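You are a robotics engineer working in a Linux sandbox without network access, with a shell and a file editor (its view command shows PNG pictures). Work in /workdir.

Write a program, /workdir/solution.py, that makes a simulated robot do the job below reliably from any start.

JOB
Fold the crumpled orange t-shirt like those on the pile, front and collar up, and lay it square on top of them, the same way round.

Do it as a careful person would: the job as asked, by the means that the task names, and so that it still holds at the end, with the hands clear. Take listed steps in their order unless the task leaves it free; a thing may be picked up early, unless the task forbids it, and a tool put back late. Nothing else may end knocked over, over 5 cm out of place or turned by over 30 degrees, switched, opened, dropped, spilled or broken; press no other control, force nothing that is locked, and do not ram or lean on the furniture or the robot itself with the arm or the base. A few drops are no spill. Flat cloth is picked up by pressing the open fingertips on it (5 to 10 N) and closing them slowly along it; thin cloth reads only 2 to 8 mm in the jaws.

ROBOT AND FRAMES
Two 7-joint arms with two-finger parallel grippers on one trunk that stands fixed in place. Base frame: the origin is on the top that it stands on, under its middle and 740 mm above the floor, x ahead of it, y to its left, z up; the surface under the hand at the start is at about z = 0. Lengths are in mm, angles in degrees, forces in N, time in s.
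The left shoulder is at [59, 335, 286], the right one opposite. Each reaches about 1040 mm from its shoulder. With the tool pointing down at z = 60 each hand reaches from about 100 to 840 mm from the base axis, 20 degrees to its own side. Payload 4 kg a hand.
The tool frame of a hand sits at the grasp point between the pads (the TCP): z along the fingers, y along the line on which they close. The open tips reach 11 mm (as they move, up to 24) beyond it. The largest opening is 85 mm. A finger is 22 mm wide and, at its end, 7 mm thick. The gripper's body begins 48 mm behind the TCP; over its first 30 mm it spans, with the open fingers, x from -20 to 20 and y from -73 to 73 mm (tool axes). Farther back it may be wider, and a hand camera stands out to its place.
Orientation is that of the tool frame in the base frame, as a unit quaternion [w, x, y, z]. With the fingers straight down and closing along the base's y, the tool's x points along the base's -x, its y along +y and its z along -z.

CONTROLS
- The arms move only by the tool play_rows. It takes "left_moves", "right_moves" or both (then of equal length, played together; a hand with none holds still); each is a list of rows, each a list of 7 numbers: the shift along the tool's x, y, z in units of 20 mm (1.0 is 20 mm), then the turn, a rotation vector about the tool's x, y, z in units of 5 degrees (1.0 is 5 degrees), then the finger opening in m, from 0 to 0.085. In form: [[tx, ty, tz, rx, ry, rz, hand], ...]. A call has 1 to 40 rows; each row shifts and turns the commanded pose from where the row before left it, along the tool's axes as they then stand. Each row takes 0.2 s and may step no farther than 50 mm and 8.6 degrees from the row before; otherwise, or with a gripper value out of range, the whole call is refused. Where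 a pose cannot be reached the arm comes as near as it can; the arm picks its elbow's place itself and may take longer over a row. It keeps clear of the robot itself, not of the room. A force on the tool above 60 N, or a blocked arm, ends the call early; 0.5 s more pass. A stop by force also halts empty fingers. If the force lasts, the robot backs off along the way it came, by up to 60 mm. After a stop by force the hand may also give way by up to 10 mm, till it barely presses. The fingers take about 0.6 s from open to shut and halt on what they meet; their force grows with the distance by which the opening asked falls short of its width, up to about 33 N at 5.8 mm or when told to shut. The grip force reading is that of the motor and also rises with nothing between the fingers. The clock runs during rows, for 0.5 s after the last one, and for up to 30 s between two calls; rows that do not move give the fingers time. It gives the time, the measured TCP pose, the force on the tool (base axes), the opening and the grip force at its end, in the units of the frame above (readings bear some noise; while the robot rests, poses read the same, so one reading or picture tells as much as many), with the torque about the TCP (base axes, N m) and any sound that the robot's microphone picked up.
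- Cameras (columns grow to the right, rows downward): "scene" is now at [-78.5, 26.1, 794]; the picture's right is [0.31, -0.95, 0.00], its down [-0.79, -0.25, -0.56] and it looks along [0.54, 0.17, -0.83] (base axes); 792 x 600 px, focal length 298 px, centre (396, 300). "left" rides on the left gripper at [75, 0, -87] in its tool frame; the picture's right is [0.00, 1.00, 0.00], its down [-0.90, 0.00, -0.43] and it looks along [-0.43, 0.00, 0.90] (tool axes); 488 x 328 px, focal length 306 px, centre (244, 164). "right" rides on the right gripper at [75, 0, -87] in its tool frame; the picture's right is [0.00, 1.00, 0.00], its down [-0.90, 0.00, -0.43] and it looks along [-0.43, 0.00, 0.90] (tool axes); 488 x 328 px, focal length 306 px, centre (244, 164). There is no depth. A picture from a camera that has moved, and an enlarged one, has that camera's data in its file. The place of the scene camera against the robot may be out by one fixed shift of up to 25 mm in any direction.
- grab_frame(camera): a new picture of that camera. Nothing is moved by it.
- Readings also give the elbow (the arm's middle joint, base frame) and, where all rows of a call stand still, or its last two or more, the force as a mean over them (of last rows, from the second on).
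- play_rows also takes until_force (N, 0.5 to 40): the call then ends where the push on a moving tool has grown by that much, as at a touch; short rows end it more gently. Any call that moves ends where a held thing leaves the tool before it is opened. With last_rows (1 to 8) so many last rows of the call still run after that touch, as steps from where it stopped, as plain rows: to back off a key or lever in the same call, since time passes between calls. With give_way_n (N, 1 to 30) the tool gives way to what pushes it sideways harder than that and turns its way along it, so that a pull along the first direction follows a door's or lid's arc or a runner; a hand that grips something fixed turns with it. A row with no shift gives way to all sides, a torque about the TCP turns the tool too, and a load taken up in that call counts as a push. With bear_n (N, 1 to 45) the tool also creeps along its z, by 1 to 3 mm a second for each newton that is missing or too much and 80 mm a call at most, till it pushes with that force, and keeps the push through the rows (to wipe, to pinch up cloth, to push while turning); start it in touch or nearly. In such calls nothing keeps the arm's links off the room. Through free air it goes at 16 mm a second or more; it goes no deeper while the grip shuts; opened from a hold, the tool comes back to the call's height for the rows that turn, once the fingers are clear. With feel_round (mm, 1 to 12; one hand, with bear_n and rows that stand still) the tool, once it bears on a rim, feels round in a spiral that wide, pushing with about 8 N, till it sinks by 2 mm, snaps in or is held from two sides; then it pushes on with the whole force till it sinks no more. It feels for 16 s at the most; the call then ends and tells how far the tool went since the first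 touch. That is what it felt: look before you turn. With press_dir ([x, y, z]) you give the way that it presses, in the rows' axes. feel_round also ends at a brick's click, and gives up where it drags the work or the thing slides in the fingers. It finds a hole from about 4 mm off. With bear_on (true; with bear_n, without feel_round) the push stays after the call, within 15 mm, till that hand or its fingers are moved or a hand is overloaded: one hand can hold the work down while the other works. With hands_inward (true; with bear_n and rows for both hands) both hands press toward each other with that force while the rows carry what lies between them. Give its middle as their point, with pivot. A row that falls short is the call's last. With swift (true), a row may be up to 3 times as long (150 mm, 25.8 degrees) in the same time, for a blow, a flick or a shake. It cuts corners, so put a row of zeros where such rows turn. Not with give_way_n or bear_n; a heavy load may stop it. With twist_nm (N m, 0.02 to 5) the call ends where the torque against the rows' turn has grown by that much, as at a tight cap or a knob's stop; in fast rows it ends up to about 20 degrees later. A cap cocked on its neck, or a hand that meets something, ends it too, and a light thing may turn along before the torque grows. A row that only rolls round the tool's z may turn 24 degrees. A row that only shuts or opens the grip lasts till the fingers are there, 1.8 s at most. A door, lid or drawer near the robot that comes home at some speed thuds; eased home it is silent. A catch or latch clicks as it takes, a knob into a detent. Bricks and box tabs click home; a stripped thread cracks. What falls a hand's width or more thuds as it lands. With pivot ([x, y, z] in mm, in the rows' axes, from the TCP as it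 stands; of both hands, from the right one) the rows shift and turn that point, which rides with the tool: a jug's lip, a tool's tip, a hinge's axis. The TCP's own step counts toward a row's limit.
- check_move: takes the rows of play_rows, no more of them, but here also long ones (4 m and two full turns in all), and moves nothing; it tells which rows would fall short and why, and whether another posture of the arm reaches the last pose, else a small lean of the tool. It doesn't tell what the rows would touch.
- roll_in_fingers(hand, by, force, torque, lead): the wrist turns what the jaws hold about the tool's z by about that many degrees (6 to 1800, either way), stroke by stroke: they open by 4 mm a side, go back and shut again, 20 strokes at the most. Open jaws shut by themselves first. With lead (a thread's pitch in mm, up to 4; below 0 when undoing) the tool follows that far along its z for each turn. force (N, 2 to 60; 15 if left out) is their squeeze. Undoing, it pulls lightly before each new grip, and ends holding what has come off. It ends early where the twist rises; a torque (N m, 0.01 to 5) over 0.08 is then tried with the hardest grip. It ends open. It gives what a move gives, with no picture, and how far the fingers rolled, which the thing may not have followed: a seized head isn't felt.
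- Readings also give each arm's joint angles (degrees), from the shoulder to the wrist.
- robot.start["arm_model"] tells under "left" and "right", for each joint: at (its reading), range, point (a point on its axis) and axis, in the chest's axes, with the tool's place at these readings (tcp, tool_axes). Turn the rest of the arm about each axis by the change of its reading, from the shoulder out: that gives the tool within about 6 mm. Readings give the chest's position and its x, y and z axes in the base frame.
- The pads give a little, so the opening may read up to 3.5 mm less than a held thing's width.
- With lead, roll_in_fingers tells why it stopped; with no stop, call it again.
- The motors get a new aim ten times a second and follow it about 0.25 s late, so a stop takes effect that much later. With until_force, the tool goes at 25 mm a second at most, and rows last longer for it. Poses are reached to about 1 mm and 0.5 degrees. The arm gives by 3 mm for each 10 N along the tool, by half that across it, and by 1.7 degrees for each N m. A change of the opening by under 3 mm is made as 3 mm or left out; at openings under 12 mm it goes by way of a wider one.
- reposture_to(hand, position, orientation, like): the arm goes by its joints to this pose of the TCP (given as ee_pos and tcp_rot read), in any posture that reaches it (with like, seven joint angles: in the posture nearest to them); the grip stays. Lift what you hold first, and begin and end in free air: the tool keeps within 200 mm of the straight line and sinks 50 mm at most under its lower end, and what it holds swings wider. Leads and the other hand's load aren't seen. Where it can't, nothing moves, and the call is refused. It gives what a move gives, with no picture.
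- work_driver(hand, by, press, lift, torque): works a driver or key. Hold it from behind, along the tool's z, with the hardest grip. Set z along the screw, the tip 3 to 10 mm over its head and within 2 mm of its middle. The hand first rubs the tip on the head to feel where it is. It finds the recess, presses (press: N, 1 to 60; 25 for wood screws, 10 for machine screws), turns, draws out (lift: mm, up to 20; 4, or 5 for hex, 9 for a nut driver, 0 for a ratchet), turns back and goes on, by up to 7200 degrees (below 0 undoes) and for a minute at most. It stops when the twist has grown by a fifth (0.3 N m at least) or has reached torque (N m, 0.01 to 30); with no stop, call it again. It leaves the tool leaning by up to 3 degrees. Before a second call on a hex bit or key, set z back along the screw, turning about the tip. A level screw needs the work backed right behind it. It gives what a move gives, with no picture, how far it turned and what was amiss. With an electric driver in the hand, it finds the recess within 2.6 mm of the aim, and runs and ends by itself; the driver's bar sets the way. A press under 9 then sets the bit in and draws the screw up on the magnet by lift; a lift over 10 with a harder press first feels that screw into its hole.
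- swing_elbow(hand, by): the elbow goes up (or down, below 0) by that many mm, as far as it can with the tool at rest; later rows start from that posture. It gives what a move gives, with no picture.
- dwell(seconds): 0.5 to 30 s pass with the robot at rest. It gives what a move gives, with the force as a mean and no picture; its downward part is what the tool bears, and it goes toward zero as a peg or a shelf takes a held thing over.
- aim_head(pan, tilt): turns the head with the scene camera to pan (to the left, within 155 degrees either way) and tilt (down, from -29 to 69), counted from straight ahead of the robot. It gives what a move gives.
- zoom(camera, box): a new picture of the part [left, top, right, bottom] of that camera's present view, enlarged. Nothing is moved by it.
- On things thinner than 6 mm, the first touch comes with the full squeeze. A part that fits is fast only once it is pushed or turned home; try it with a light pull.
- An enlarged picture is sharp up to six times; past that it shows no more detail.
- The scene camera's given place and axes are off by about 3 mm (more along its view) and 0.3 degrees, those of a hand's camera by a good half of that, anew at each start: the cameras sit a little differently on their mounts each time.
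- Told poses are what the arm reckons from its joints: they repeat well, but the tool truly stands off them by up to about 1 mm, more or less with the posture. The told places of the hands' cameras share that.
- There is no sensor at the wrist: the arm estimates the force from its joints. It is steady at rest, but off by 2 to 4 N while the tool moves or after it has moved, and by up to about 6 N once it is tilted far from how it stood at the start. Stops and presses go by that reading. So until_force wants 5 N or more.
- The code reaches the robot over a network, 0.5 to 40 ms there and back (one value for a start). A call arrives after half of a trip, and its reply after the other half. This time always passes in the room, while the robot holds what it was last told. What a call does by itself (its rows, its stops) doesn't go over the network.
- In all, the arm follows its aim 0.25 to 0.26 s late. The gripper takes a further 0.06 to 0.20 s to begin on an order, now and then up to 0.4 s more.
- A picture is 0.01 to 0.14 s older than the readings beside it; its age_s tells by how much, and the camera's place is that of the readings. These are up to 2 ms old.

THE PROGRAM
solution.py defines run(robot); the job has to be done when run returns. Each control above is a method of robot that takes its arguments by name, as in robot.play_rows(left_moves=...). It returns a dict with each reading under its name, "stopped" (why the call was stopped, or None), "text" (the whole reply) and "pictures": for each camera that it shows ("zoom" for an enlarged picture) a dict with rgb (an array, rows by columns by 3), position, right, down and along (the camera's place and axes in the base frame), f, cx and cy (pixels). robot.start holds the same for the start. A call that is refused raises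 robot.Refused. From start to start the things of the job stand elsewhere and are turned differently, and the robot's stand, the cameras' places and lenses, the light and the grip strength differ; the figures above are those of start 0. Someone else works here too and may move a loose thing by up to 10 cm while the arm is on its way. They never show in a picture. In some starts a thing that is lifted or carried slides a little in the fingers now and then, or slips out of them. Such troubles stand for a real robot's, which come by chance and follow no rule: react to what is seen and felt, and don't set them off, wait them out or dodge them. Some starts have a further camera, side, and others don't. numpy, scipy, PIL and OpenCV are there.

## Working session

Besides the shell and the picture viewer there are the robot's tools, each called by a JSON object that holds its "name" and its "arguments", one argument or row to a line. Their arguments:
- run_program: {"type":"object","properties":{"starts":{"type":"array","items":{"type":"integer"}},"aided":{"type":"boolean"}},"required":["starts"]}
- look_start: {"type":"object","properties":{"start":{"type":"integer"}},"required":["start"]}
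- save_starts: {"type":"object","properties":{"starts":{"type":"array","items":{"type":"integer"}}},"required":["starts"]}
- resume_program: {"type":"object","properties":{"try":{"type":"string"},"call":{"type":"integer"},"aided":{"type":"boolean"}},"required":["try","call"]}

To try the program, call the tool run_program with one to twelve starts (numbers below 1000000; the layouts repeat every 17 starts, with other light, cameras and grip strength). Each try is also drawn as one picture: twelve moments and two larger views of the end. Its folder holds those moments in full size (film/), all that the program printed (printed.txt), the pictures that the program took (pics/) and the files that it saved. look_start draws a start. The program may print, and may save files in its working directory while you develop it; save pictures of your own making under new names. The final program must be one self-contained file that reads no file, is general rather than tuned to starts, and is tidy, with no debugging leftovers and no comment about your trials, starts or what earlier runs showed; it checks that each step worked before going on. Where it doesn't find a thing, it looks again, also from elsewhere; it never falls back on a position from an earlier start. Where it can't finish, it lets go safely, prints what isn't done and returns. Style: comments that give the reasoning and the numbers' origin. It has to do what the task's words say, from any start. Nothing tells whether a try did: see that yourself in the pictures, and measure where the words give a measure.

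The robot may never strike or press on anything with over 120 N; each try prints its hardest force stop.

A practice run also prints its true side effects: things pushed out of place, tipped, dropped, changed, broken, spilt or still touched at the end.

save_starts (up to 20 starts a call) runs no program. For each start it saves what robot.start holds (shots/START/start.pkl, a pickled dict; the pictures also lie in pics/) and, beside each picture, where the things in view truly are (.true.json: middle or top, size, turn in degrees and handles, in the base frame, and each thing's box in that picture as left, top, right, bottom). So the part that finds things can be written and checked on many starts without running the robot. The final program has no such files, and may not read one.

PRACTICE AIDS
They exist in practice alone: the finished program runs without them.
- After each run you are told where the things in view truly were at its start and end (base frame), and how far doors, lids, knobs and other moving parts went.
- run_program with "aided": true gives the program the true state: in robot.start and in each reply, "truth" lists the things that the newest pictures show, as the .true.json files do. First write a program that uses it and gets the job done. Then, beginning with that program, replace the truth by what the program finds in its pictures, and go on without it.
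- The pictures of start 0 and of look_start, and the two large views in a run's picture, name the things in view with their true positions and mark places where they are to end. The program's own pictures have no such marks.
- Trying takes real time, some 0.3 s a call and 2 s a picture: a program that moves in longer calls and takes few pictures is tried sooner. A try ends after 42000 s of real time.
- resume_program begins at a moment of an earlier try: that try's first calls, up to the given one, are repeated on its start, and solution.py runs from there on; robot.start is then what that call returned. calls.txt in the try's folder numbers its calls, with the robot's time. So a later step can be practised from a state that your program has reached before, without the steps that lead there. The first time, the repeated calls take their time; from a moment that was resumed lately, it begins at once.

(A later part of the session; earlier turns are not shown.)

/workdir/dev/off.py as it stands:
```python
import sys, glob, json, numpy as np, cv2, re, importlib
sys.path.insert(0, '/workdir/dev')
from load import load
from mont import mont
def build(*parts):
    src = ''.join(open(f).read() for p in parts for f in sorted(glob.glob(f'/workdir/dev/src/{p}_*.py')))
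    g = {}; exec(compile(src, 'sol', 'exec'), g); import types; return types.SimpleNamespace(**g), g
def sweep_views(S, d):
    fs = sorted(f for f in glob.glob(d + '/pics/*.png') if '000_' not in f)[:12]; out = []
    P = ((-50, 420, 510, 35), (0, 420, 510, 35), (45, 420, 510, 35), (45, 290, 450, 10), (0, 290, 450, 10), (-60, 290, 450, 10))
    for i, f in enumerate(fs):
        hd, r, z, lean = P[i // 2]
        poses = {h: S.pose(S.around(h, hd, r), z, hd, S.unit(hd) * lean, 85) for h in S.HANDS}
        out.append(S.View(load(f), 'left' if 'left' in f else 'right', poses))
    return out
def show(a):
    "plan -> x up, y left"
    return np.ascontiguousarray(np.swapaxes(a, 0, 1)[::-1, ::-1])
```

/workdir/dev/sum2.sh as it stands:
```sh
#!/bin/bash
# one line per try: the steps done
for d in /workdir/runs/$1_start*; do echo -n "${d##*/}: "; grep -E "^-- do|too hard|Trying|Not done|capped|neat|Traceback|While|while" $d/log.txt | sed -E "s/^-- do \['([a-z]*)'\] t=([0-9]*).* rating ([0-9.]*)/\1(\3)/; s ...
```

{"name": "run_program", "arguments": {
  "starts": [153,154,156,157,158,166,167,168,169,155,162,164],
  "aided": true
}}

```text
start 153: the program ran to its end; ended at 437 s after 205 calls; force stops 0; side effects: none; picture: runs/031_start153/film.png
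truly, at the start (base frame, mm): small t-shirt middle [428.0, 216.0, 24.0], its own corners (two of the hem, then the upper outer ends) [[401.0, 156.0, 1.0], [504.0, 195.0, 1.0], [391.0, 270.0, 1.0], [475.0, 189.0, 11.0]], the middle of its top edge [387.0, 221.0, 2.0], 22% lying open; folded small t-shirt middle [655.0, 484.0, 31.0], turned 46.0 degrees; folded small t-shirt middle [661.0, 489.0, 10.0], turned 44.0 degrees
truly, at the end (base frame, mm): small t-shirt middle [670.0, 476.0, 55.0], its own corners (two of the hem, then the upper outer ends) [[579.0, 483.0, 59.0], [633.0, 553.0, 57.0], [690.0, 561.0, 53.0], [629.0, 513.0, 51.0]], the middle of its top edge [577.0, 534.0, 43.0], 30% lying open

start 154: the program ran to its end; ended at 375 s after 176 calls; force stops 0; side effects: none; picture: runs/031_start154/film.png
truly, at the start (base frame, mm): small t-shirt middle [384.0, 225.0, 24.0], its own corners (two of the hem, then the upper outer ends) [[365.0, 161.0, 1.0], [462.0, 212.0, 1.0], [341.0, 274.0, 1.0], [434.0, 203.0, 11.0]], the middle of its top edge [343.0, 224.0, 2.0], 22% lying open; folded small t-shirt middle [655.0, 484.0, 31.0], turned 46.0 degrees
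truly, at the end (base frame, mm): small t-shirt middle [665.0, 468.0, 54.0], its own corners (two of the hem, then the upper outer ends) [[598.0, 503.0, 59.0], [648.0, 561.0, 55.0], [681.0, 521.0, 50.0], [607.0, 510.0, 59.0]], the middle of its top edge [577.0, 546.0, 43.0], 31% lying open

start 156: the program ran to its end; ended at 488 s after 222 calls; force stops 0; side effects: none; picture: runs/031_start156/film.png
truly, at the start (base frame, mm): small t-shirt middle [387.0, 250.0, 24.0], its own corners (two of the hem, then the upper outer ends) [[331.0, 215.0, 1.0], [438.0, 190.0, 1.0], [387.0, 316.0, 1.0], [410.0, 201.0, 11.0]], the middle of its top edge [356.0, 277.0, 2.0], 22% lying open; folded small t-shirt middle [655.0, 484.0, 31.0], turned 46.0 degrees; folded small t-shirt middle [661.0, 489.0, 10.0], turned 44.0 degrees
truly, at the end (base frame, mm): small t-shirt middle [666.0, 474.0, 55.0], its own corners (two of the hem, then the upper outer ends) [[577.0, 503.0, 53.0], [656.0, 553.0, 56.0], [699.0, 563.0, 49.0], [621.0, 483.0, 47.0]], the middle of its top edge [565.0, 538.0, 43.0], 30% lying open

start 157: the program ran to its end; ended at 373 s after 177 calls; force stops 0; side effects: none; picture: runs/031_start157/film.png
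truly, at the start (base frame, mm): small t-shirt middle [411.0, 237.0, 24.0], its own corners (two of the hem, then the upper outer ends) [[374.0, 181.0, 1.0], [482.0, 203.0, 1.0], [384.0, 296.0, 1.0], [452.0, 201.0, 11.0]], the middle of its top edge [372.0, 248.0, 2.0], 22% lying open; folded small t-shirt middle [655.0, 484.0, 31.0], turned 46.0 degrees; folded small t-shirt middle [661.0, 489.0, 10.0], turned 44.0 degrees
truly, at the end (base frame, mm): small t-shirt middle [661.0, 469.0, 54.0], its own corners (two of the hem, then the upper outer ends) [[570.0, 498.0, 46.0], [631.0, 553.0, 49.0], [691.0, 545.0, 57.0], [617.0, 510.0, 47.0]], the middle of its top edge [561.0, 528.0, 43.0], 30% lying open

start 158: the program ran to its end; ended at 582 s after 264 calls; force stops 0; side effects: none; picture: runs/031_start158/film.png
truly, at the start (base frame, mm): small t-shirt middle [361.0, 213.0, 24.0], its own corners (two of the hem, then the upper outer ends) [[331.0, 154.0, 1.0], [435.0, 187.0, 1.0], [327.0, 269.0, 1.0], [406.0, 183.0, 11.0]], the middle of its top edge [321.0, 220.0, 2.0], 22% lying open; folded small t-shirt middle [655.0, 484.0, 31.0], turned 46.0 degrees; folded small t-shirt middle [661.0, 489.0, 10.0], turned 44.0 degrees
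truly, at the end (base frame, mm): small t-shirt middle [661.0, 471.0, 55.0], its own corners (two of the hem, then the upper outer ends) [[586.0, 506.0, 56.0], [631.0, 572.0, 50.0], [632.0, 553.0, 54.0], [636.0, 513.0, 47.0]], the middle of its top edge [561.0, 531.0, 43.0], 30% lying open

start 166: the program ran to its end; ended at 424 s after 195 calls; force stops 0; side effects: none; picture: runs/031_start166/film.png
truly, at the start (base frame, mm): small t-shirt middle [405.0, 244.0, 24.0], its own corners (two of the hem, then the upper outer ends) [[363.0, 193.0, 1.0], [472.0, 204.0, 1.0], [383.0, 306.0, 1.0], [442.0, 205.0, 11.0]], the middle of its top edge [366.0, 260.0, 2.0], 22% lying open; folded small t-shirt middle [655.0, 484.0, 31.0], turned 46.0 degrees; folded small t-shirt middle [661.0, 489.0, 10.0], turned 44.0 degrees
truly, at the end (base frame, mm): small t-shirt middle [667.0, 474.0, 54.0], its own corners (two of the hem, then the upper outer ends) [[578.0, 502.0, 60.0], [640.0, 553.0, 58.0], [694.0, 536.0, 50.0], [621.0, 517.0, 48.0]], the middle of its top edge [570.0, 537.0, 43.0], 30% lying open

start 167: the program ran to its end; ended at 388 s after 188 calls; force stops 0; side effects: none; picture: runs/031_start167/film.png
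truly, at the start (base frame, mm): small t-shirt middle [336.0, 188.0, 24.0], its own corners (two of the hem, then the upper outer ends) [[310.0, 127.0, 1.0], [412.0, 168.0, 1.0], [298.0, 241.0, 1.0], [383.0, 161.0, 11.0]], the middle of its top edge [295.0, 192.0, 2.0], 22% lying open; folded small t-shirt middle [619.0, 448.0, 31.0], turned 46.0 degrees; folded small t-shirt middle [626.0, 454.0, 10.0], turned 44.0 degrees
truly, at the end (base frame, mm): small t-shirt middle [624.0, 439.0, 56.0], its own corners (two of the hem, then the upper outer ends) [[525.0, 458.0, 51.0], [606.0, 540.0, 47.0], [564.0, 481.0, 48.0], [553.0, 418.0, 52.0]], the middle of its top edge [532.0, 502.0, 43.0], 29% lying open

start 168: the program ran to its end; ended at 435 s after 202 calls; force stops 0; side effects: none; picture: runs/031_start168/film.png
truly, at the start (base frame, mm): small t-shirt middle [416.0, 246.0, 24.0], its own corners (two of the hem, then the upper outer ends) [[379.0, 191.0, 1.0], [487.0, 211.0, 1.0], [390.0, 306.0, 1.0], [457.0, 210.0, 11.0]], the middle of its top edge [377.0, 258.0, 2.0], 22% lying open; folded small t-shirt middle [655.0, 484.0, 31.0], turned 46.0 degrees; folded small t-shirt middle [661.0, 489.0, 10.0], turned 44.0 degrees
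truly, at the end (base frame, mm): small t-shirt middle [666.0, 470.0, 57.0], its own corners (two of the hem, then the upper outer ends) [[589.0, 513.0, 49.0], [639.0, 535.0, 45.0], [681.0, 530.0, 58.0], [627.0, 466.0, 56.0]], the middle of its top edge [571.0, 548.0, 43.0], 30% lying open

start 169: the program ran to its end; ended at 474 s after 211 calls; force stops 0; side effects: none; picture: runs/031_start169/film.png
truly, at the start (base frame, mm): small t-shirt middle [378.0, 270.0, 24.0], its own corners (two of the hem, then the upper outer ends) [[327.0, 227.0, 1.0], [436.0, 217.0, 1.0], [368.0, 334.0, 1.0], [407.0, 224.0, 11.0]], the middle of its top edge [343.0, 292.0, 2.0], 22% lying open; folded small t-shirt middle [655.0, 484.0, 31.0], turned 46.0 degrees; folded small t-shirt middle [661.0, 489.0, 10.0], turned 44.0 degrees
truly, at the end (base frame, mm): small t-shirt middle [668.0, 473.0, 57.0], its own corners (two of the hem, then the upper outer ends) [[571.0, 511.0, 48.0], [648.0, 543.0, 48.0], [690.0, 557.0, 51.0], [620.0, 471.0, 54.0]], the middle of its top edge [577.0, 537.0, 44.0], 27% lying open

start 155: the program ran to its end; ended at 344 s after 169 calls; force stops 0; side effects: fd pile was pushed out of place; picture: runs/031_start155/film.png
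truly, at the start (base frame, mm): small t-shirt middle [160.0, -136.0, 24.0], its own corners (two of the hem, then the upper outer ends) [[168.0, -70.0, 1.0], [81.0, -137.0, 1.0], [210.0, -177.0, 1.0], [107.0, -122.0, 11.0]], the middle of its top edge [200.0, -129.0, 2.0], 22% lying open; folded small t-shirt middle [129.0, -555.0, 31.0], turned -89.0 degrees; folded small t-shirt middle [128.0, -563.0, 10.0], turned -91.0 degrees
truly, at the end (base frame, mm): small t-shirt middle [273.0, -520.0, 55.0], its own corners (two of the hem, then the upper outer ends) [[353.0, -474.0, 50.0], [358.0, -574.0, 53.0], [357.0, -519.0, 49.0], [218.0, -441.0, 50.0]], the middle of its top edge [384.0, -466.0, 43.0], 31% lying open

start 162: the program ran to its end; ended at 488 s after 224 calls; force stops 0; side effects: none; picture: runs/031_start162/film.png
truly, at the start (base frame, mm): small t-shirt middle [139.0, -98.0, 24.0], its own corners (two of the hem, then the upper outer ends) [[134.0, -32.0, 1.0], [62.0, -115.0, 1.0], [197.0, -128.0, 1.0], [85.0, -96.0, 11.0]], the middle of its top edge [177.0, -83.0, 2.0], 22% lying open; folded small t-shirt middle [79.0, -505.0, 31.0], turned -89.0 degrees
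truly, at the end (base frame, mm): small t-shirt middle [94.0, -523.0, 55.0], its own corners (two of the hem, then the upper outer ends) [[163.0, -461.0, 50.0], [184.0, -533.0, 49.0], [126.0, -552.0, 50.0], [104.0, -479.0, 56.0]], the middle of its top edge [201.0, -493.0, 43.0], 29% lying open; folded small t-shirt middle [100.0, -525.0, 31.0], turned -76.0 degrees

start 164: the program ran to its end; ended at 577 s after 256 calls; force stops 0; side effects: fd pile was pushed out of place; picture: runs/031_start164/film.png
truly, at the start (base frame, mm): small t-shirt middle [142.0, -131.0, 24.0], its own corners (two of the hem, then the upper outer ends) [[150.0, -65.0, 1.0], [63.0, -131.0, 1.0], [192.0, -173.0, 1.0], [89.0, -117.0, 11.0]], the middle of its top edge [182.0, -124.0, 2.0], 22% lying open; folded small t-shirt middle [129.0, -555.0, 31.0], turned -89.0 degrees; folded small t-shirt middle [128.0, -563.0, 10.0], turned -91.0 degrees
truly, at the end (base frame, mm): small t-shirt middle [274.0, -534.0, 55.0], its own corners (two of the hem, then the upper outer ends) [[350.0, -501.0, 49.0], [368.0, -548.0, 54.0], [280.0, -564.0, 57.0], [306.0, -532.0, 62.0]], the middle of its top edge [383.0, -502.0, 44.0], 30% lying open
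```

```bash
cd /workdir/dev; ./sum2.sh 031; cat top.py neck.py bbox.py shear.py | head -120; python3 neck.py "031"; python3 bbox.py "031"; python3 shear.py "031"
```

```text
031_start153: heap(0.4) tip(0.5) spread(0.4) spread(1.1) spread(1.3) hem(97.1) X hem(1.9) hem(2.1) side(0.0) side(0.9) tow(2.7) half(6.9) stack(5.2) neat False capped 
031_start154: heap(0.4) tip(0.6) spread(0.4) spread(1.1) hem(109.9) X hem(1.9) side(0.1) side(1.0) tow(1.7) half(4.9) stack(4.9) neat False capped 
031_start155: heap(0.8) tip(0.3) spread(2.1) hem(42.2) X hem(1.5) hem(1.6) side(2.9) side(0.1) half(2.8) stack(1.3) neat False capped 
031_start156: heap(0.4) tip(1.3) spread(0.4) hem(43.3) X hem(1.9) spread(0.4) spread(1.3) hem(106.0) X hem(1.9) hem(2.2) side(0.0) side(1.0) tow(2.1) half(5.8) stack(5.1) neat True 
031_start157: heap(0.4) tip(1.1) spread(0.4) spread(1.1) hem(103.7) X hem(2.0) side(0.1) side(1.0) tow(1.4) half(6.1) stack(5.1) neat False capped 
031_start158: heap(0.4) tip(0.5) spread(0.5) spread(1.1) hem(109.1) X hem(2.0) hem(7.9) hem(2.2) side(0.0) hem(2.2) spread(2.2) hem(112.8) X hem(2.0) side(0.2) side(0.9) tow(2.5) half(5.8) stack(5.1) neat False capped 
031_start162: heap(0.8) tip(0.1) spread(3.8) spread(7.4) hem(35.1) X hem(4.7) spread(6.3) hem(3.7) hem(3.7) side(3.3) side(0.1) half(2.8) stack(3.1) neat True 
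031_start164: heap(0.6) tip(0.5) spread(2.1) spread(2.7) hem(8.4) [a move ended early: a hand fell short] hem(2.4) spread(1.5) hem(4.6) hem(2.7) hem(1.6) side(3.1) side(0.1) half(1.5) stack(1.2) neat False capped 
031_start166: heap(0.4) tip(0.9) [a move ended early: stopped in row 15 (l] heap(0.5) tip(0.5) spread(0.4) spread(0.5) hem(106.7) X hem(1.9) side(0.1) side(2.0) tow(1.9) half(5.0) stack(5.0) neat True 
031_start167: heap(0.5) tip(0.5) spread(0.6) spread(0.5) hem(16.7) X hem(22.7) X hem(16.7) side(0.2) side(1.1) tow(4.7) half(6.1) stack(5.3) neat False capped 
031_start168: heap(0.4) tip(0.8) spread(0.5) spread(1.1) hem(2.0) hem(2.2) hem(2.2) side(0.0) side(0.9) tow(2.0) half(6.7) stack(5.1) neat True 
031_start169: heap(0.4) tip(0.5) spread(0.4) hem(142.1) X hem(2.0) spread(0.4) hem(374.2) X hem(449.1) X hem(374.2) X hem(449.1) X spread(0.4) hem(124.3) X hem(1.9) hem(2.1) side(0.0) side(0.9) tow(2.2) half(6.2) stack(5.3) neat True 
"""top.py run 'k k' : packet before and after stacking, mapped to the plan in its own frame, with the true neck"""
from off import *
import json
S, g = build('[a-i]'); ims = []
for k in sys.argv[2].split():
    d = f'/workdir/runs/{sys.argv[1]}_start{k}'; log = open(d + '/log.txt').read(); zs = sorted(glob.glob(d + '/pics/*zoom.png')); n = 0
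    for blk in log.split('== step after call ')[1:]:
        if 'print area' not in blk: continue
        count = len(re.findall(r'pic ', blk.split('print area')[1].split('squared')[0])) - 2; fs = zs[n:n + count]; n += count
        fr, size = [np.array(a.replace(',', ' ').split(), float) for a in re.findall(r'squared \[array\(\[([^\]]*)\]\), array\(\[([^\]]*)\]', blk)[0]]
        z = 57 if "'stack']" in blk.split('\n')[0] else 15
        cams = [json.load(open(f[:-3] + 'json')) for f in fs]; c = None
        P = [load(f) for f in fs]; p = min(P, key=lambda p: S.length(np.array(p['position'][:2]) - fr[:2]) / p['position'][2])
        def uv(q): s = (q - p['position']) @ np.array([p['right'], p['down'], p['along']]).T; return np.array([p['cx'], p['cy']]) - .5 + p['f'] * s[..., :2] / s[..., 2:]
        loc = (np.moveaxis(np.indices((420, 380))[::-1], 0, -1) - (190, 210)) / (1.5, -1.5)
        im = cv2.remap(p['rgb'][..., ::-1].copy(), uv(S.at(S.to_world(fr, loc), z)).astype('f4'), None, cv2.INTER_LINEAR).astype(float); im = np.clip(im * 215 / np.percentile(im, 98), 0, 255).astype('u1')
        px = lambda q: tuple(np.rint(np.array(q) * (1.5, -1.5) + (190, 210)).astype(int).tolist())
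        cv2.rectangle(im, px(-size / 2), px(size / 2), (0, 255, 0), 1); cv2.line(im, px((0, -140)), px((0, 140)), (0, 255, 0), 1); t = ''
        m = re.findall(r'neck \[([^\]]*)\]', blk)
        if m: q = S.to_local(fr, np.array(m[0].split(','), float)[:2]); cv2.circle(im, px(q), 4, (255, 0, 0), -1); t = f'{q[0] * np.sign(q[1]):.0f}'
        if z == 15: im = im[::-1, ::-1].copy()
        cv2.putText(im, f"{k} {'stack' if z > 20 else 'half'} {t}", (4, 16), 0, .6, (0, 0, 255), 2); ims.append(im)
mont(ims, 'm.png', 6, 323, 357)
"""neck.py 'runs' : the collar's offset at each stage, true and from the silhouette"""
from off import *
import zlib, base64, pickle
S, g = build('[a-i]'); np.set_printoptions(precision=0, suppress=True, linewidth=200); err = {}
def collar(sh, fr):
    xs = np.arange(-110, 111, 2.); loc = S.to_local(fr, sh.outline)
    top = np.array([loc[abs(loc[:, 0] - x) < abs(loc[:, 0] - x).min() + 1.5, 1].max() for x in xs]); top = np.maximum(top, top.max() - 45)
    best = max(((np.interp([c - w, c + w], xs, top).sum() - np.interp([c - w + 22, c + w - 22], xs, top).sum() * .75 - np.interp([c - w - 12, c + w + 12], xs, top).sum() * .25, c) for c in range(-40, 41) for w in (44, 47, 50, 53)))
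    return best[1]
for run in sys.argv[1].split():
  for d in sorted(glob.glob(f'/workdir/runs/{run}_start*')):
    log = open(d + '/log.txt').read(); ns = sorted(int(re.findall(r'shirt_(\d+)', f)[0]) for f in glob.glob(d + '/shirt_*.txt')); line = ''
    for blk in log.split('== step after call ')[1:]:
        c0 = int(blk.split()[0]); later = [n for n in ns if n > c0]; m = re.findall(r'neck \[([^\]]*)\]', blk)
        if not later or not m: continue
        st = pickle.loads(zlib.decompress(base64.b64decode(open(f'{d}/state_{c0}.txt').read())))['job']; done = st['done']; does = re.findall(r"-- do \['(\w+)'\]", blk)
        if done[-1] not in ('hem', 'side', 'tow', 'half', 'stack') or done[-1] == 'hem' and does[-1:] != ['side']: continue
        sh = object.__new__(S.Shirt); sh.trace(S.border(np.loadtxt(f'{d}/shirt_{later[0]}.txt').reshape(-1, 2), 2)); neck = np.array(m[0].split(','), float)[:2]; name = done[-1]
        if name == 'hem': fr = sh.fit(S.BODY, st['frame'])[0]; line += '\n' + d[-12:] + ' '; e = ''
        elif name == 'side' and done[-2] == 'hem': fr = sh.fit(S.BODY[S.BODY[:, 0] < 60], st['frame'])[0]; name = 'one'; e = np.array([sh.edge(fr, 0, 1, y) for y in (30, 200, 370)])
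        else:
            fr, size, _ = sh.squared(st['frame'][2] + 180 * (name == 'half')); y = size[1] / 2
            e = np.array([sum(sh.edge(fr, 0, s, v) for s in (1, -1)) for v in (30 - y, 0, y - 50)])
        t = S.to_local(fr, neck)[0]; c = sh.collar(fr) if hasattr(sh, 'collar') else collar(sh, fr); err.setdefault(name, []).append((t, c - t, *e))
        line += f'{name} {t:3.0f}/{c:3.0f} {e} '
    print(line, end='')
print()
for k, v in err.items(): print(k, 'mean', np.mean(v, 0), 'sd', np.std(v, 0), 'max err', abs(np.array(v)[:, 1]).max().round())
"""bbox.py runs: bounding box of the stacked shirt against the true pile"""
from off import *
import zlib, base64, pickle
S, g = build('[a-i]'); np.set_printoptions(precision=0, suppress=True, linewidth=200); rows = []
for run in sys.argv[1].split():
  for d in sorted(glob.glob(f'/workdir/runs/{run}_start*')):
    log = open(d + '/log.txt').read(); ns = sorted(int(re.findall(r'shirt_(\d+)', f)[0]) for f in glob.glob(d + '/shirt_*.txt'))
    for blk in log.split('== step after call ')[1:]:
        if 'neat' not in blk or "'stack']" not in blk.split('\n')[0]: continue
        c0 = int(blk.split()[0]); later = [n for n in ns if n > c0]; P = pickle.loads(zlib.decompress(base64.b64decode(open(f'{d}/state_{c0}.txt').read())))['pile']
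        sh = object.__new__(S.Shirt); sh.trace(S.border(np.loadtxt(f'{d}/shirt_{later[0]}.txt').reshape(-1, 2), 2)); o = S.outlines(S.opened(sh.depth > 0, 8), 0)[0]
        loc = S.to_local(P['frame'], o); fr, size, stray = sh.squared(P['frame'][2]); rs = S.rectangle(o, P['frame'][2])[1]; m = re.findall(r'corners (\[.*\])', blk)
        c = np.ptp(S.to_local(fr, np.array(eval(m[0]))[:, :2]), axis=0) if m else ''
        e = np.r_[-loc.min(0), loc.max(0)] - (94.5, 114.5) * 2; rows.append([*size, *rs, *e])
        print(d[-12:], 'median', size, 'least rect', rs, 'true corners', c, 'edges -x -y +x +y', e, 'fill', round(S.area(o) / rs.prod(), 2), 'stray', round(stray), re.findall(r'neat (\w+)', blk)[0], re.findall(r'top (\d+)', blk)[:1])
print(np.mean(rows, 0), np.std(rows, 0))
"""shear.py runs: where the neck and the outline land against where the grips predict"""
from off import *
from kin import Arm
import zlib, base64, pickle
S, g = build('[a-i]'); np.set_printoptions(precision=0, suppress=True, linewidth=250)
start = pickle.load(open('/workdir/shots/0/start.pkl', 'rb')); A = {h: Arm(start, h) for h in S.HANDS}
def tips(line):
    out = {}
    for h, m in zip(S.HANDS, re.findall(r'\[(-?\d+,-?\d+,-?\d+)\] F\S+ o(\S+) g(\d+) q\[([^\]]*)\]', line)):
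        R = A[h].fk(np.array(m[3].split(','), float))[1]; out[h] = np.array(m[0].split(','), float) + 24 * R[:, 2], R, float(m[1]), int(m[2])
    return out
for run in sys.argv[1].split():
  for d in sorted(glob.glob(f'/workdir/runs/{run}_start*')):
    blks = open(d + '/log.txt').read().split('== step after call ')[1:]
    for a, b in zip(blks, blks[1:]):
        if "do ['stack']" not in a or 'neat' not in b: continue
        c0 = int(b.split()[0]); P = pickle.loads(zlib.decompress(base64.b64decode(open(f'{d}/state_{c0}.txt').read())))['pile']['frame']
        L = a.split("do ['stack']")[1].split('\n'); G = tips([l for l in L if ' pinch1 ' in l][0]); C = tips([l for l in L if ' carry' in l][-1]); E = tips([l for l in L if ' lead' in l][-1])
        sq = lambda t: np.array(re.findall(r'squared \[array\(\[([^\]]*)\]', t)[0].replace(',', ' ').split(), float)
        f0, f1 = sq(a), sq(b); n0, n1 = [np.array(re.findall(r'neck \[([^\]]*)\]', t)[0].split(','), float)[:2] for t in (a, b)]
        hs = sorted(S.HANDS, key=lambda h: S.to_local(P, E[h][0][:2])[0]); gf = np.r_[(G[hs[0]][0] + G[hs[1]][0])[:2] / 2, S.bearing(G[hs[1]][0] - G[hs[0]][0])]
        tip = lambda T, f: np.array([np.degrees(np.arcsin(T[h][1][:2, 2] @ S.unit(f[2]))) for h in hs]); lean = lambda T, f: np.array([np.degrees(np.arcsin(T[h][1][:2, 2] @ S.unit(f[2] + 90))) for h in hs])
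        tw = lambda T, f: np.array([S.wrap(S.bearing(T[h][1][:, 0]) - f[2], 180) for h in hs])
        print(d[-12:].lstrip('s/').replace('_start', ' '), 'B' if P[1] < 0 else 'A', 'neck', S.to_local(gf, n0), '->', S.to_local(P, n1), f'res {S.to_local(P, n1)[0] - S.to_local(gf, n0)[0]:3.0f} turn {S.wrap(f0[2] - gf[2], 180):2.0f} -> {S.wrap(f1[2] - P[2]):2.0f} mid', S.to_local(P, f1[:2]), 'tip', tip(G, gf), tip(C, P), tip(E, P), 'lean', lean(C, P), lean(E, P), 'tw', tw(C, P), 'o', [C[h][2] for h in hs])

031_start153 hem   3/  6  one  -8/ -4 [85. 87. 86.] side  -0/  4 [180. 185. 188.] tow   3/  2 [183. 185. 187.] half  -9/ -8 [191. 194. 195.] stack -15/-17 [187. 202. 217.] 
031_start154 hem -24/-24  one -22/-24 [85. 88. 93.] side -21/-22 [183. 188. 187.] tow -18/-19 [183. 190. 188.] half  22/ 22 [200. 195. 194.] stack  -0/  1 [189. 207. 213.] 
031_start155 hem  -0/ -1  one   1/  3 [92. 89. 85.] side  12/ 12 [187. 189. 188.] half -19/-14 [193. 195. 198.] stack -25/-28 [190. 201. 208.] 
031_start156 hem -10/-12  one  -9/-12 [94. 88. 78.] side   2/  1 [188. 185. 179.] tow   3/ -2 [186. 186. 179.] half  -7/ -4 [190. 190. 183.] stack -12/-10 [175. 197. 206.] 
031_start157 hem -11/ -6  one -10/ -7 [88. 87. 87.] side  -2/  2 [185. 188. 189.] tow   2/  2 [187. 189. 188.] half  -9/ 29 [188. 191. 188.] stack -13/-18 [182. 202. 213.] 
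031_start158 hem  -1/  2  one  -1/  0 [94. 84. 77.] 
031_start158 hem  -9/-14  one  -8/ 25 [91. 92. 90.] side  -3/  5 [179. 190. 182.] tow  -2/  0 [184. 190. 181.] half   1/-29 [198. 196. 189.] stack -26/-28 [181. 205. 222.] 
031_start162 hem  -0/  0  one   1/  1 [ 91.  98. 100.] side -13/-13 [181. 183. 178.] half  10/-31 [191. 191. 188.] stack  -1/ -2 [184. 187. 198.] 
031_start164 hem  -8/ -3  one -10/ -4 [92. 94. 94.] side -15/-10 [188. 190. 182.] half   8/  8 [196. 199. 199.] stack   8/  0 [186. 201. 210.] 
031_start166 hem  -6/ -6  one   0/  5 [90. 95. 98.] side  -3/  1 [178. 187. 190.] tow   1/  4 [180. 188. 190.] half  -8/ -6 [195. 192. 188.] stack  -9/-10 [186. 202. 205.] 
031_start167 hem   0/-10  one  -2/ -5 [83. 86. 88.] side   4/  0 [172. 181. 186.] tow   3/  1 [174. 183. 186.] half  -6/ 29 [185. 186. 179.] stack -19/-22 [180. 194. 211.] 
031_start168 hem   1/  0  one  -1/ -4 [86. 89. 85.] side   1/  0 [172. 184. 175.] tow   3/  0 [174. 183. 174.] half  12/ 16 [184. 192. 189.] stack   1/  0 [174. 196. 205.] 
031_start169 hem -13/-11  one  -4/ -2 [91. 94. 87.] side  -6/ -4 [180. 182. 173.] tow  -4/ -3 [182. 184. 174.] half   1/ 27 [179. 182. 180.] stack   2/  2 [173. 189. 196.] 
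hem mean [-6. -0.] sd [7. 4.] max err 10.0
one mean [-6.  4. 89. 90. 88.] sd [6. 9. 3. 4. 7.] max err 33.0
side mean [ -4.   2. 181. 186. 183.] sd [9. 3. 5. 3. 5.] max err 8.0
tow mean [ -1.  -1. 182. 186. 183.] sd [6. 2. 4. 3. 6.] max err 5.0
half mean [ -0.   4. 191. 192. 189.] sd [11. 22.  6.  4.  6.] max err 41.0
stack mean [ -9.  -2. 182. 199. 209.] sd [11.  3.  6.  6.  7.] max err 8.0
031_start153 median [200. 214.] least rect [221. 228.] true corners [222. 204.] edges -x -y +x +y [18.  7. 14. -7.] fill 0.85 stray 12 False ['76']
031_start154 median [204. 221.] least rect [216. 232.] true corners [210. 205.] edges -x -y +x +y [22.  8.  5. -3.] fill 0.88 stray 8 False ['73']
031_start155 median [200. 222.] least rect [213. 237.] true corners [209. 214.] edges -x -y +x +y [ 9.  5. 14.  5.] fill 0.87 stray 15 False ['77']
031_start156 median [194. 217.] least rect [211. 235.] true corners [208. 212.] edges -x -y +x +y [19.  5.  6. -3.] fill 0.83 stray 10 True ['79']
031_start157 median [198. 214.] least rect [216. 227.] true corners [210. 206.] edges -x -y +x +y [28.  1. -1.  0.] fill 0.84 stray 10 False ['75']
031_start158 median [202. 215.] least rect [221. 236.] true corners [210. 206.] edges -x -y +x +y [19.  4. 17.  4.] fill 0.82 stray 12 False ['80']
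031_start162 median [186. 216.] least rect [200. 226.] true corners [187. 215.] edges -x -y +x +y [ 9. -5.  2.  5.] fill 0.89 stray 10 True ['76']
031_start164 median [198. 211.] least rect [214. 220.] true corners [197. 206.] edges -x -y +x +y [27.  2. -1. -7.] fill 0.88 stray 8 False ['81']
031_start166 median [200. 218.] least rect [207. 229.] true corners [203. 207.] edges -x -y +x +y [16.  6.  7. -6.] fill 0.89 stray 8 True ['80']
031_start167 median [193. 208.] least rect [216. 220.] true corners [216. 204.] edges -x -y +x +y [13. -1. 13. -4.] fill 0.84 stray 11 False ['78']
031_start168 median [195. 223.] least rect [208. 235.] true corners [194. 221.] edges -x -y +x +y [16.  5.  3.  1.] fill 0.85 stray 10 True ['82']
031_start169 median [185. 209.] least rect [205. 225.] true corners [186. 212.] edges -x -y +x +y [ 19.   4.  -1. -10.] fill 0.83 stray 15 True ['79']
[196. 216. 212. 229.  18.   3.   7.  -2.] [6. 5. 6. 6. 6. 3. 6. 5.]
031 153 A neck [-10. 191.] -> [-15.  93.] res  -6 turn -1 ->  1 mid [ -0. -11.] tip [14.  4.] [55.  8.] [45.  6.] lean [20.  5.] [12. -3.] tw [71. 26.] o [6.6, 6.6]
031 154 A neck [  2. 193.] -> [ -9. 100.] res -11 turn  5 ->  2 mid [-6. -8.] tip [13.  3.] [55.  7.] [46.  7.] lean [19.  4.] [11. -5.] tw [70. 25.] o [7.2, 6.9]
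031 155 B neck [  2. 196.] -> [-18. 108.] res -20 turn -6 -> -3 mid [ 2. -5.] tip [11. -5.] [33. -7.] [25. -7.] lean [ 8. 17.] [-15.  17.] tw [-2.  1.] o [6.4, 6.4]
031 156 A neck [ -8. 196.] -> [-24. 104.] res -16 turn -1 ->  4 mid [-3. -6.] tip [22.  4.] [54.  8.] [45.  7.] lean [20.  5.] [13. -4.] tw [69. 26.] o [7.1, 6.8]
031 157 A neck [-12. 190.] -> [-29. 100.] res -17 turn -1 ->  2 mid [-11.  -3.] tip [22.  4.] [55.  2.] [44.  6.] lean [19. -1.] [11. -4.] tw [69. 25.] o [6.8, 6.8]
031 158 A neck [-12. 195.] -> [-28. 104.] res -16 turn  2 ->  0 mid [-2. -1.] tip [14.  3.] [54.  6.] [45.  7.] lean [20.  5.] [12. -4.] tw [70. 25.] o [6.8, 7.1]
031 162 B neck [  4. 181.] -> [ -6. 110.] res -10 turn  2 -> -0 mid [-4.  1.] tip [10. -7.] [25. -9.] [ 19. -17.] lean [11.  9.] [-12.  12.] tw [-2.  1.] o [7.8, 7.1]
031 164 B neck [ -5. 190.] -> [-10. 102.] res  -5 turn  4 ->  4 mid [-11.  -6.] tip [10. -7.] [35. -8.] [ 28. -16.] lean [16. 16.] [-13.  18.] tw [-6.  2.] o [6.6, 7.3]
031 166 A neck [-14. 192.] -> [-19.  99.] res  -5 turn -0 ->  5 mid [-1. -8.] tip [14.  4.] [54.  7.] [45.  6.] lean [20.  4.] [11. -5.] tw [69. 26.] o [7.6, 6.8]
031 167 A neck [-14. 183.] -> [-19. 102.] res  -5 turn  1 -> -1 mid [-0. -3.] tip [22.  4.] [44. -4.] [34.  1.] lean [22.  5.] [13.  2.] tw [60. 24.] o [7.3, 6.8]
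031 168 A neck [ -3. 195.] -> [ -8. 107.] res  -6 turn  3 ->  3 mid [-3. -5.] tip [22.  3.] [54.  2.] [45.  7.] lean [21. -1.] [12. -4.] tw [70. 26.] o [6.9, 7.1]
031 169 A neck [  6. 189.] -> [-14.  98.] res -20 turn -3 ->  6 mid [-4. -6.] tip [22.  4.] [54.  2.] [51.  7.] lean [20. -1.] [16. -4.] tw [68. 24.] o [6.7, 6.7]
```

```bash
cd /workdir/dev; python3 top.py 031 "153 154 156 157 158 166 167 168 169 155 162 164"
```

```text
(no output)
```

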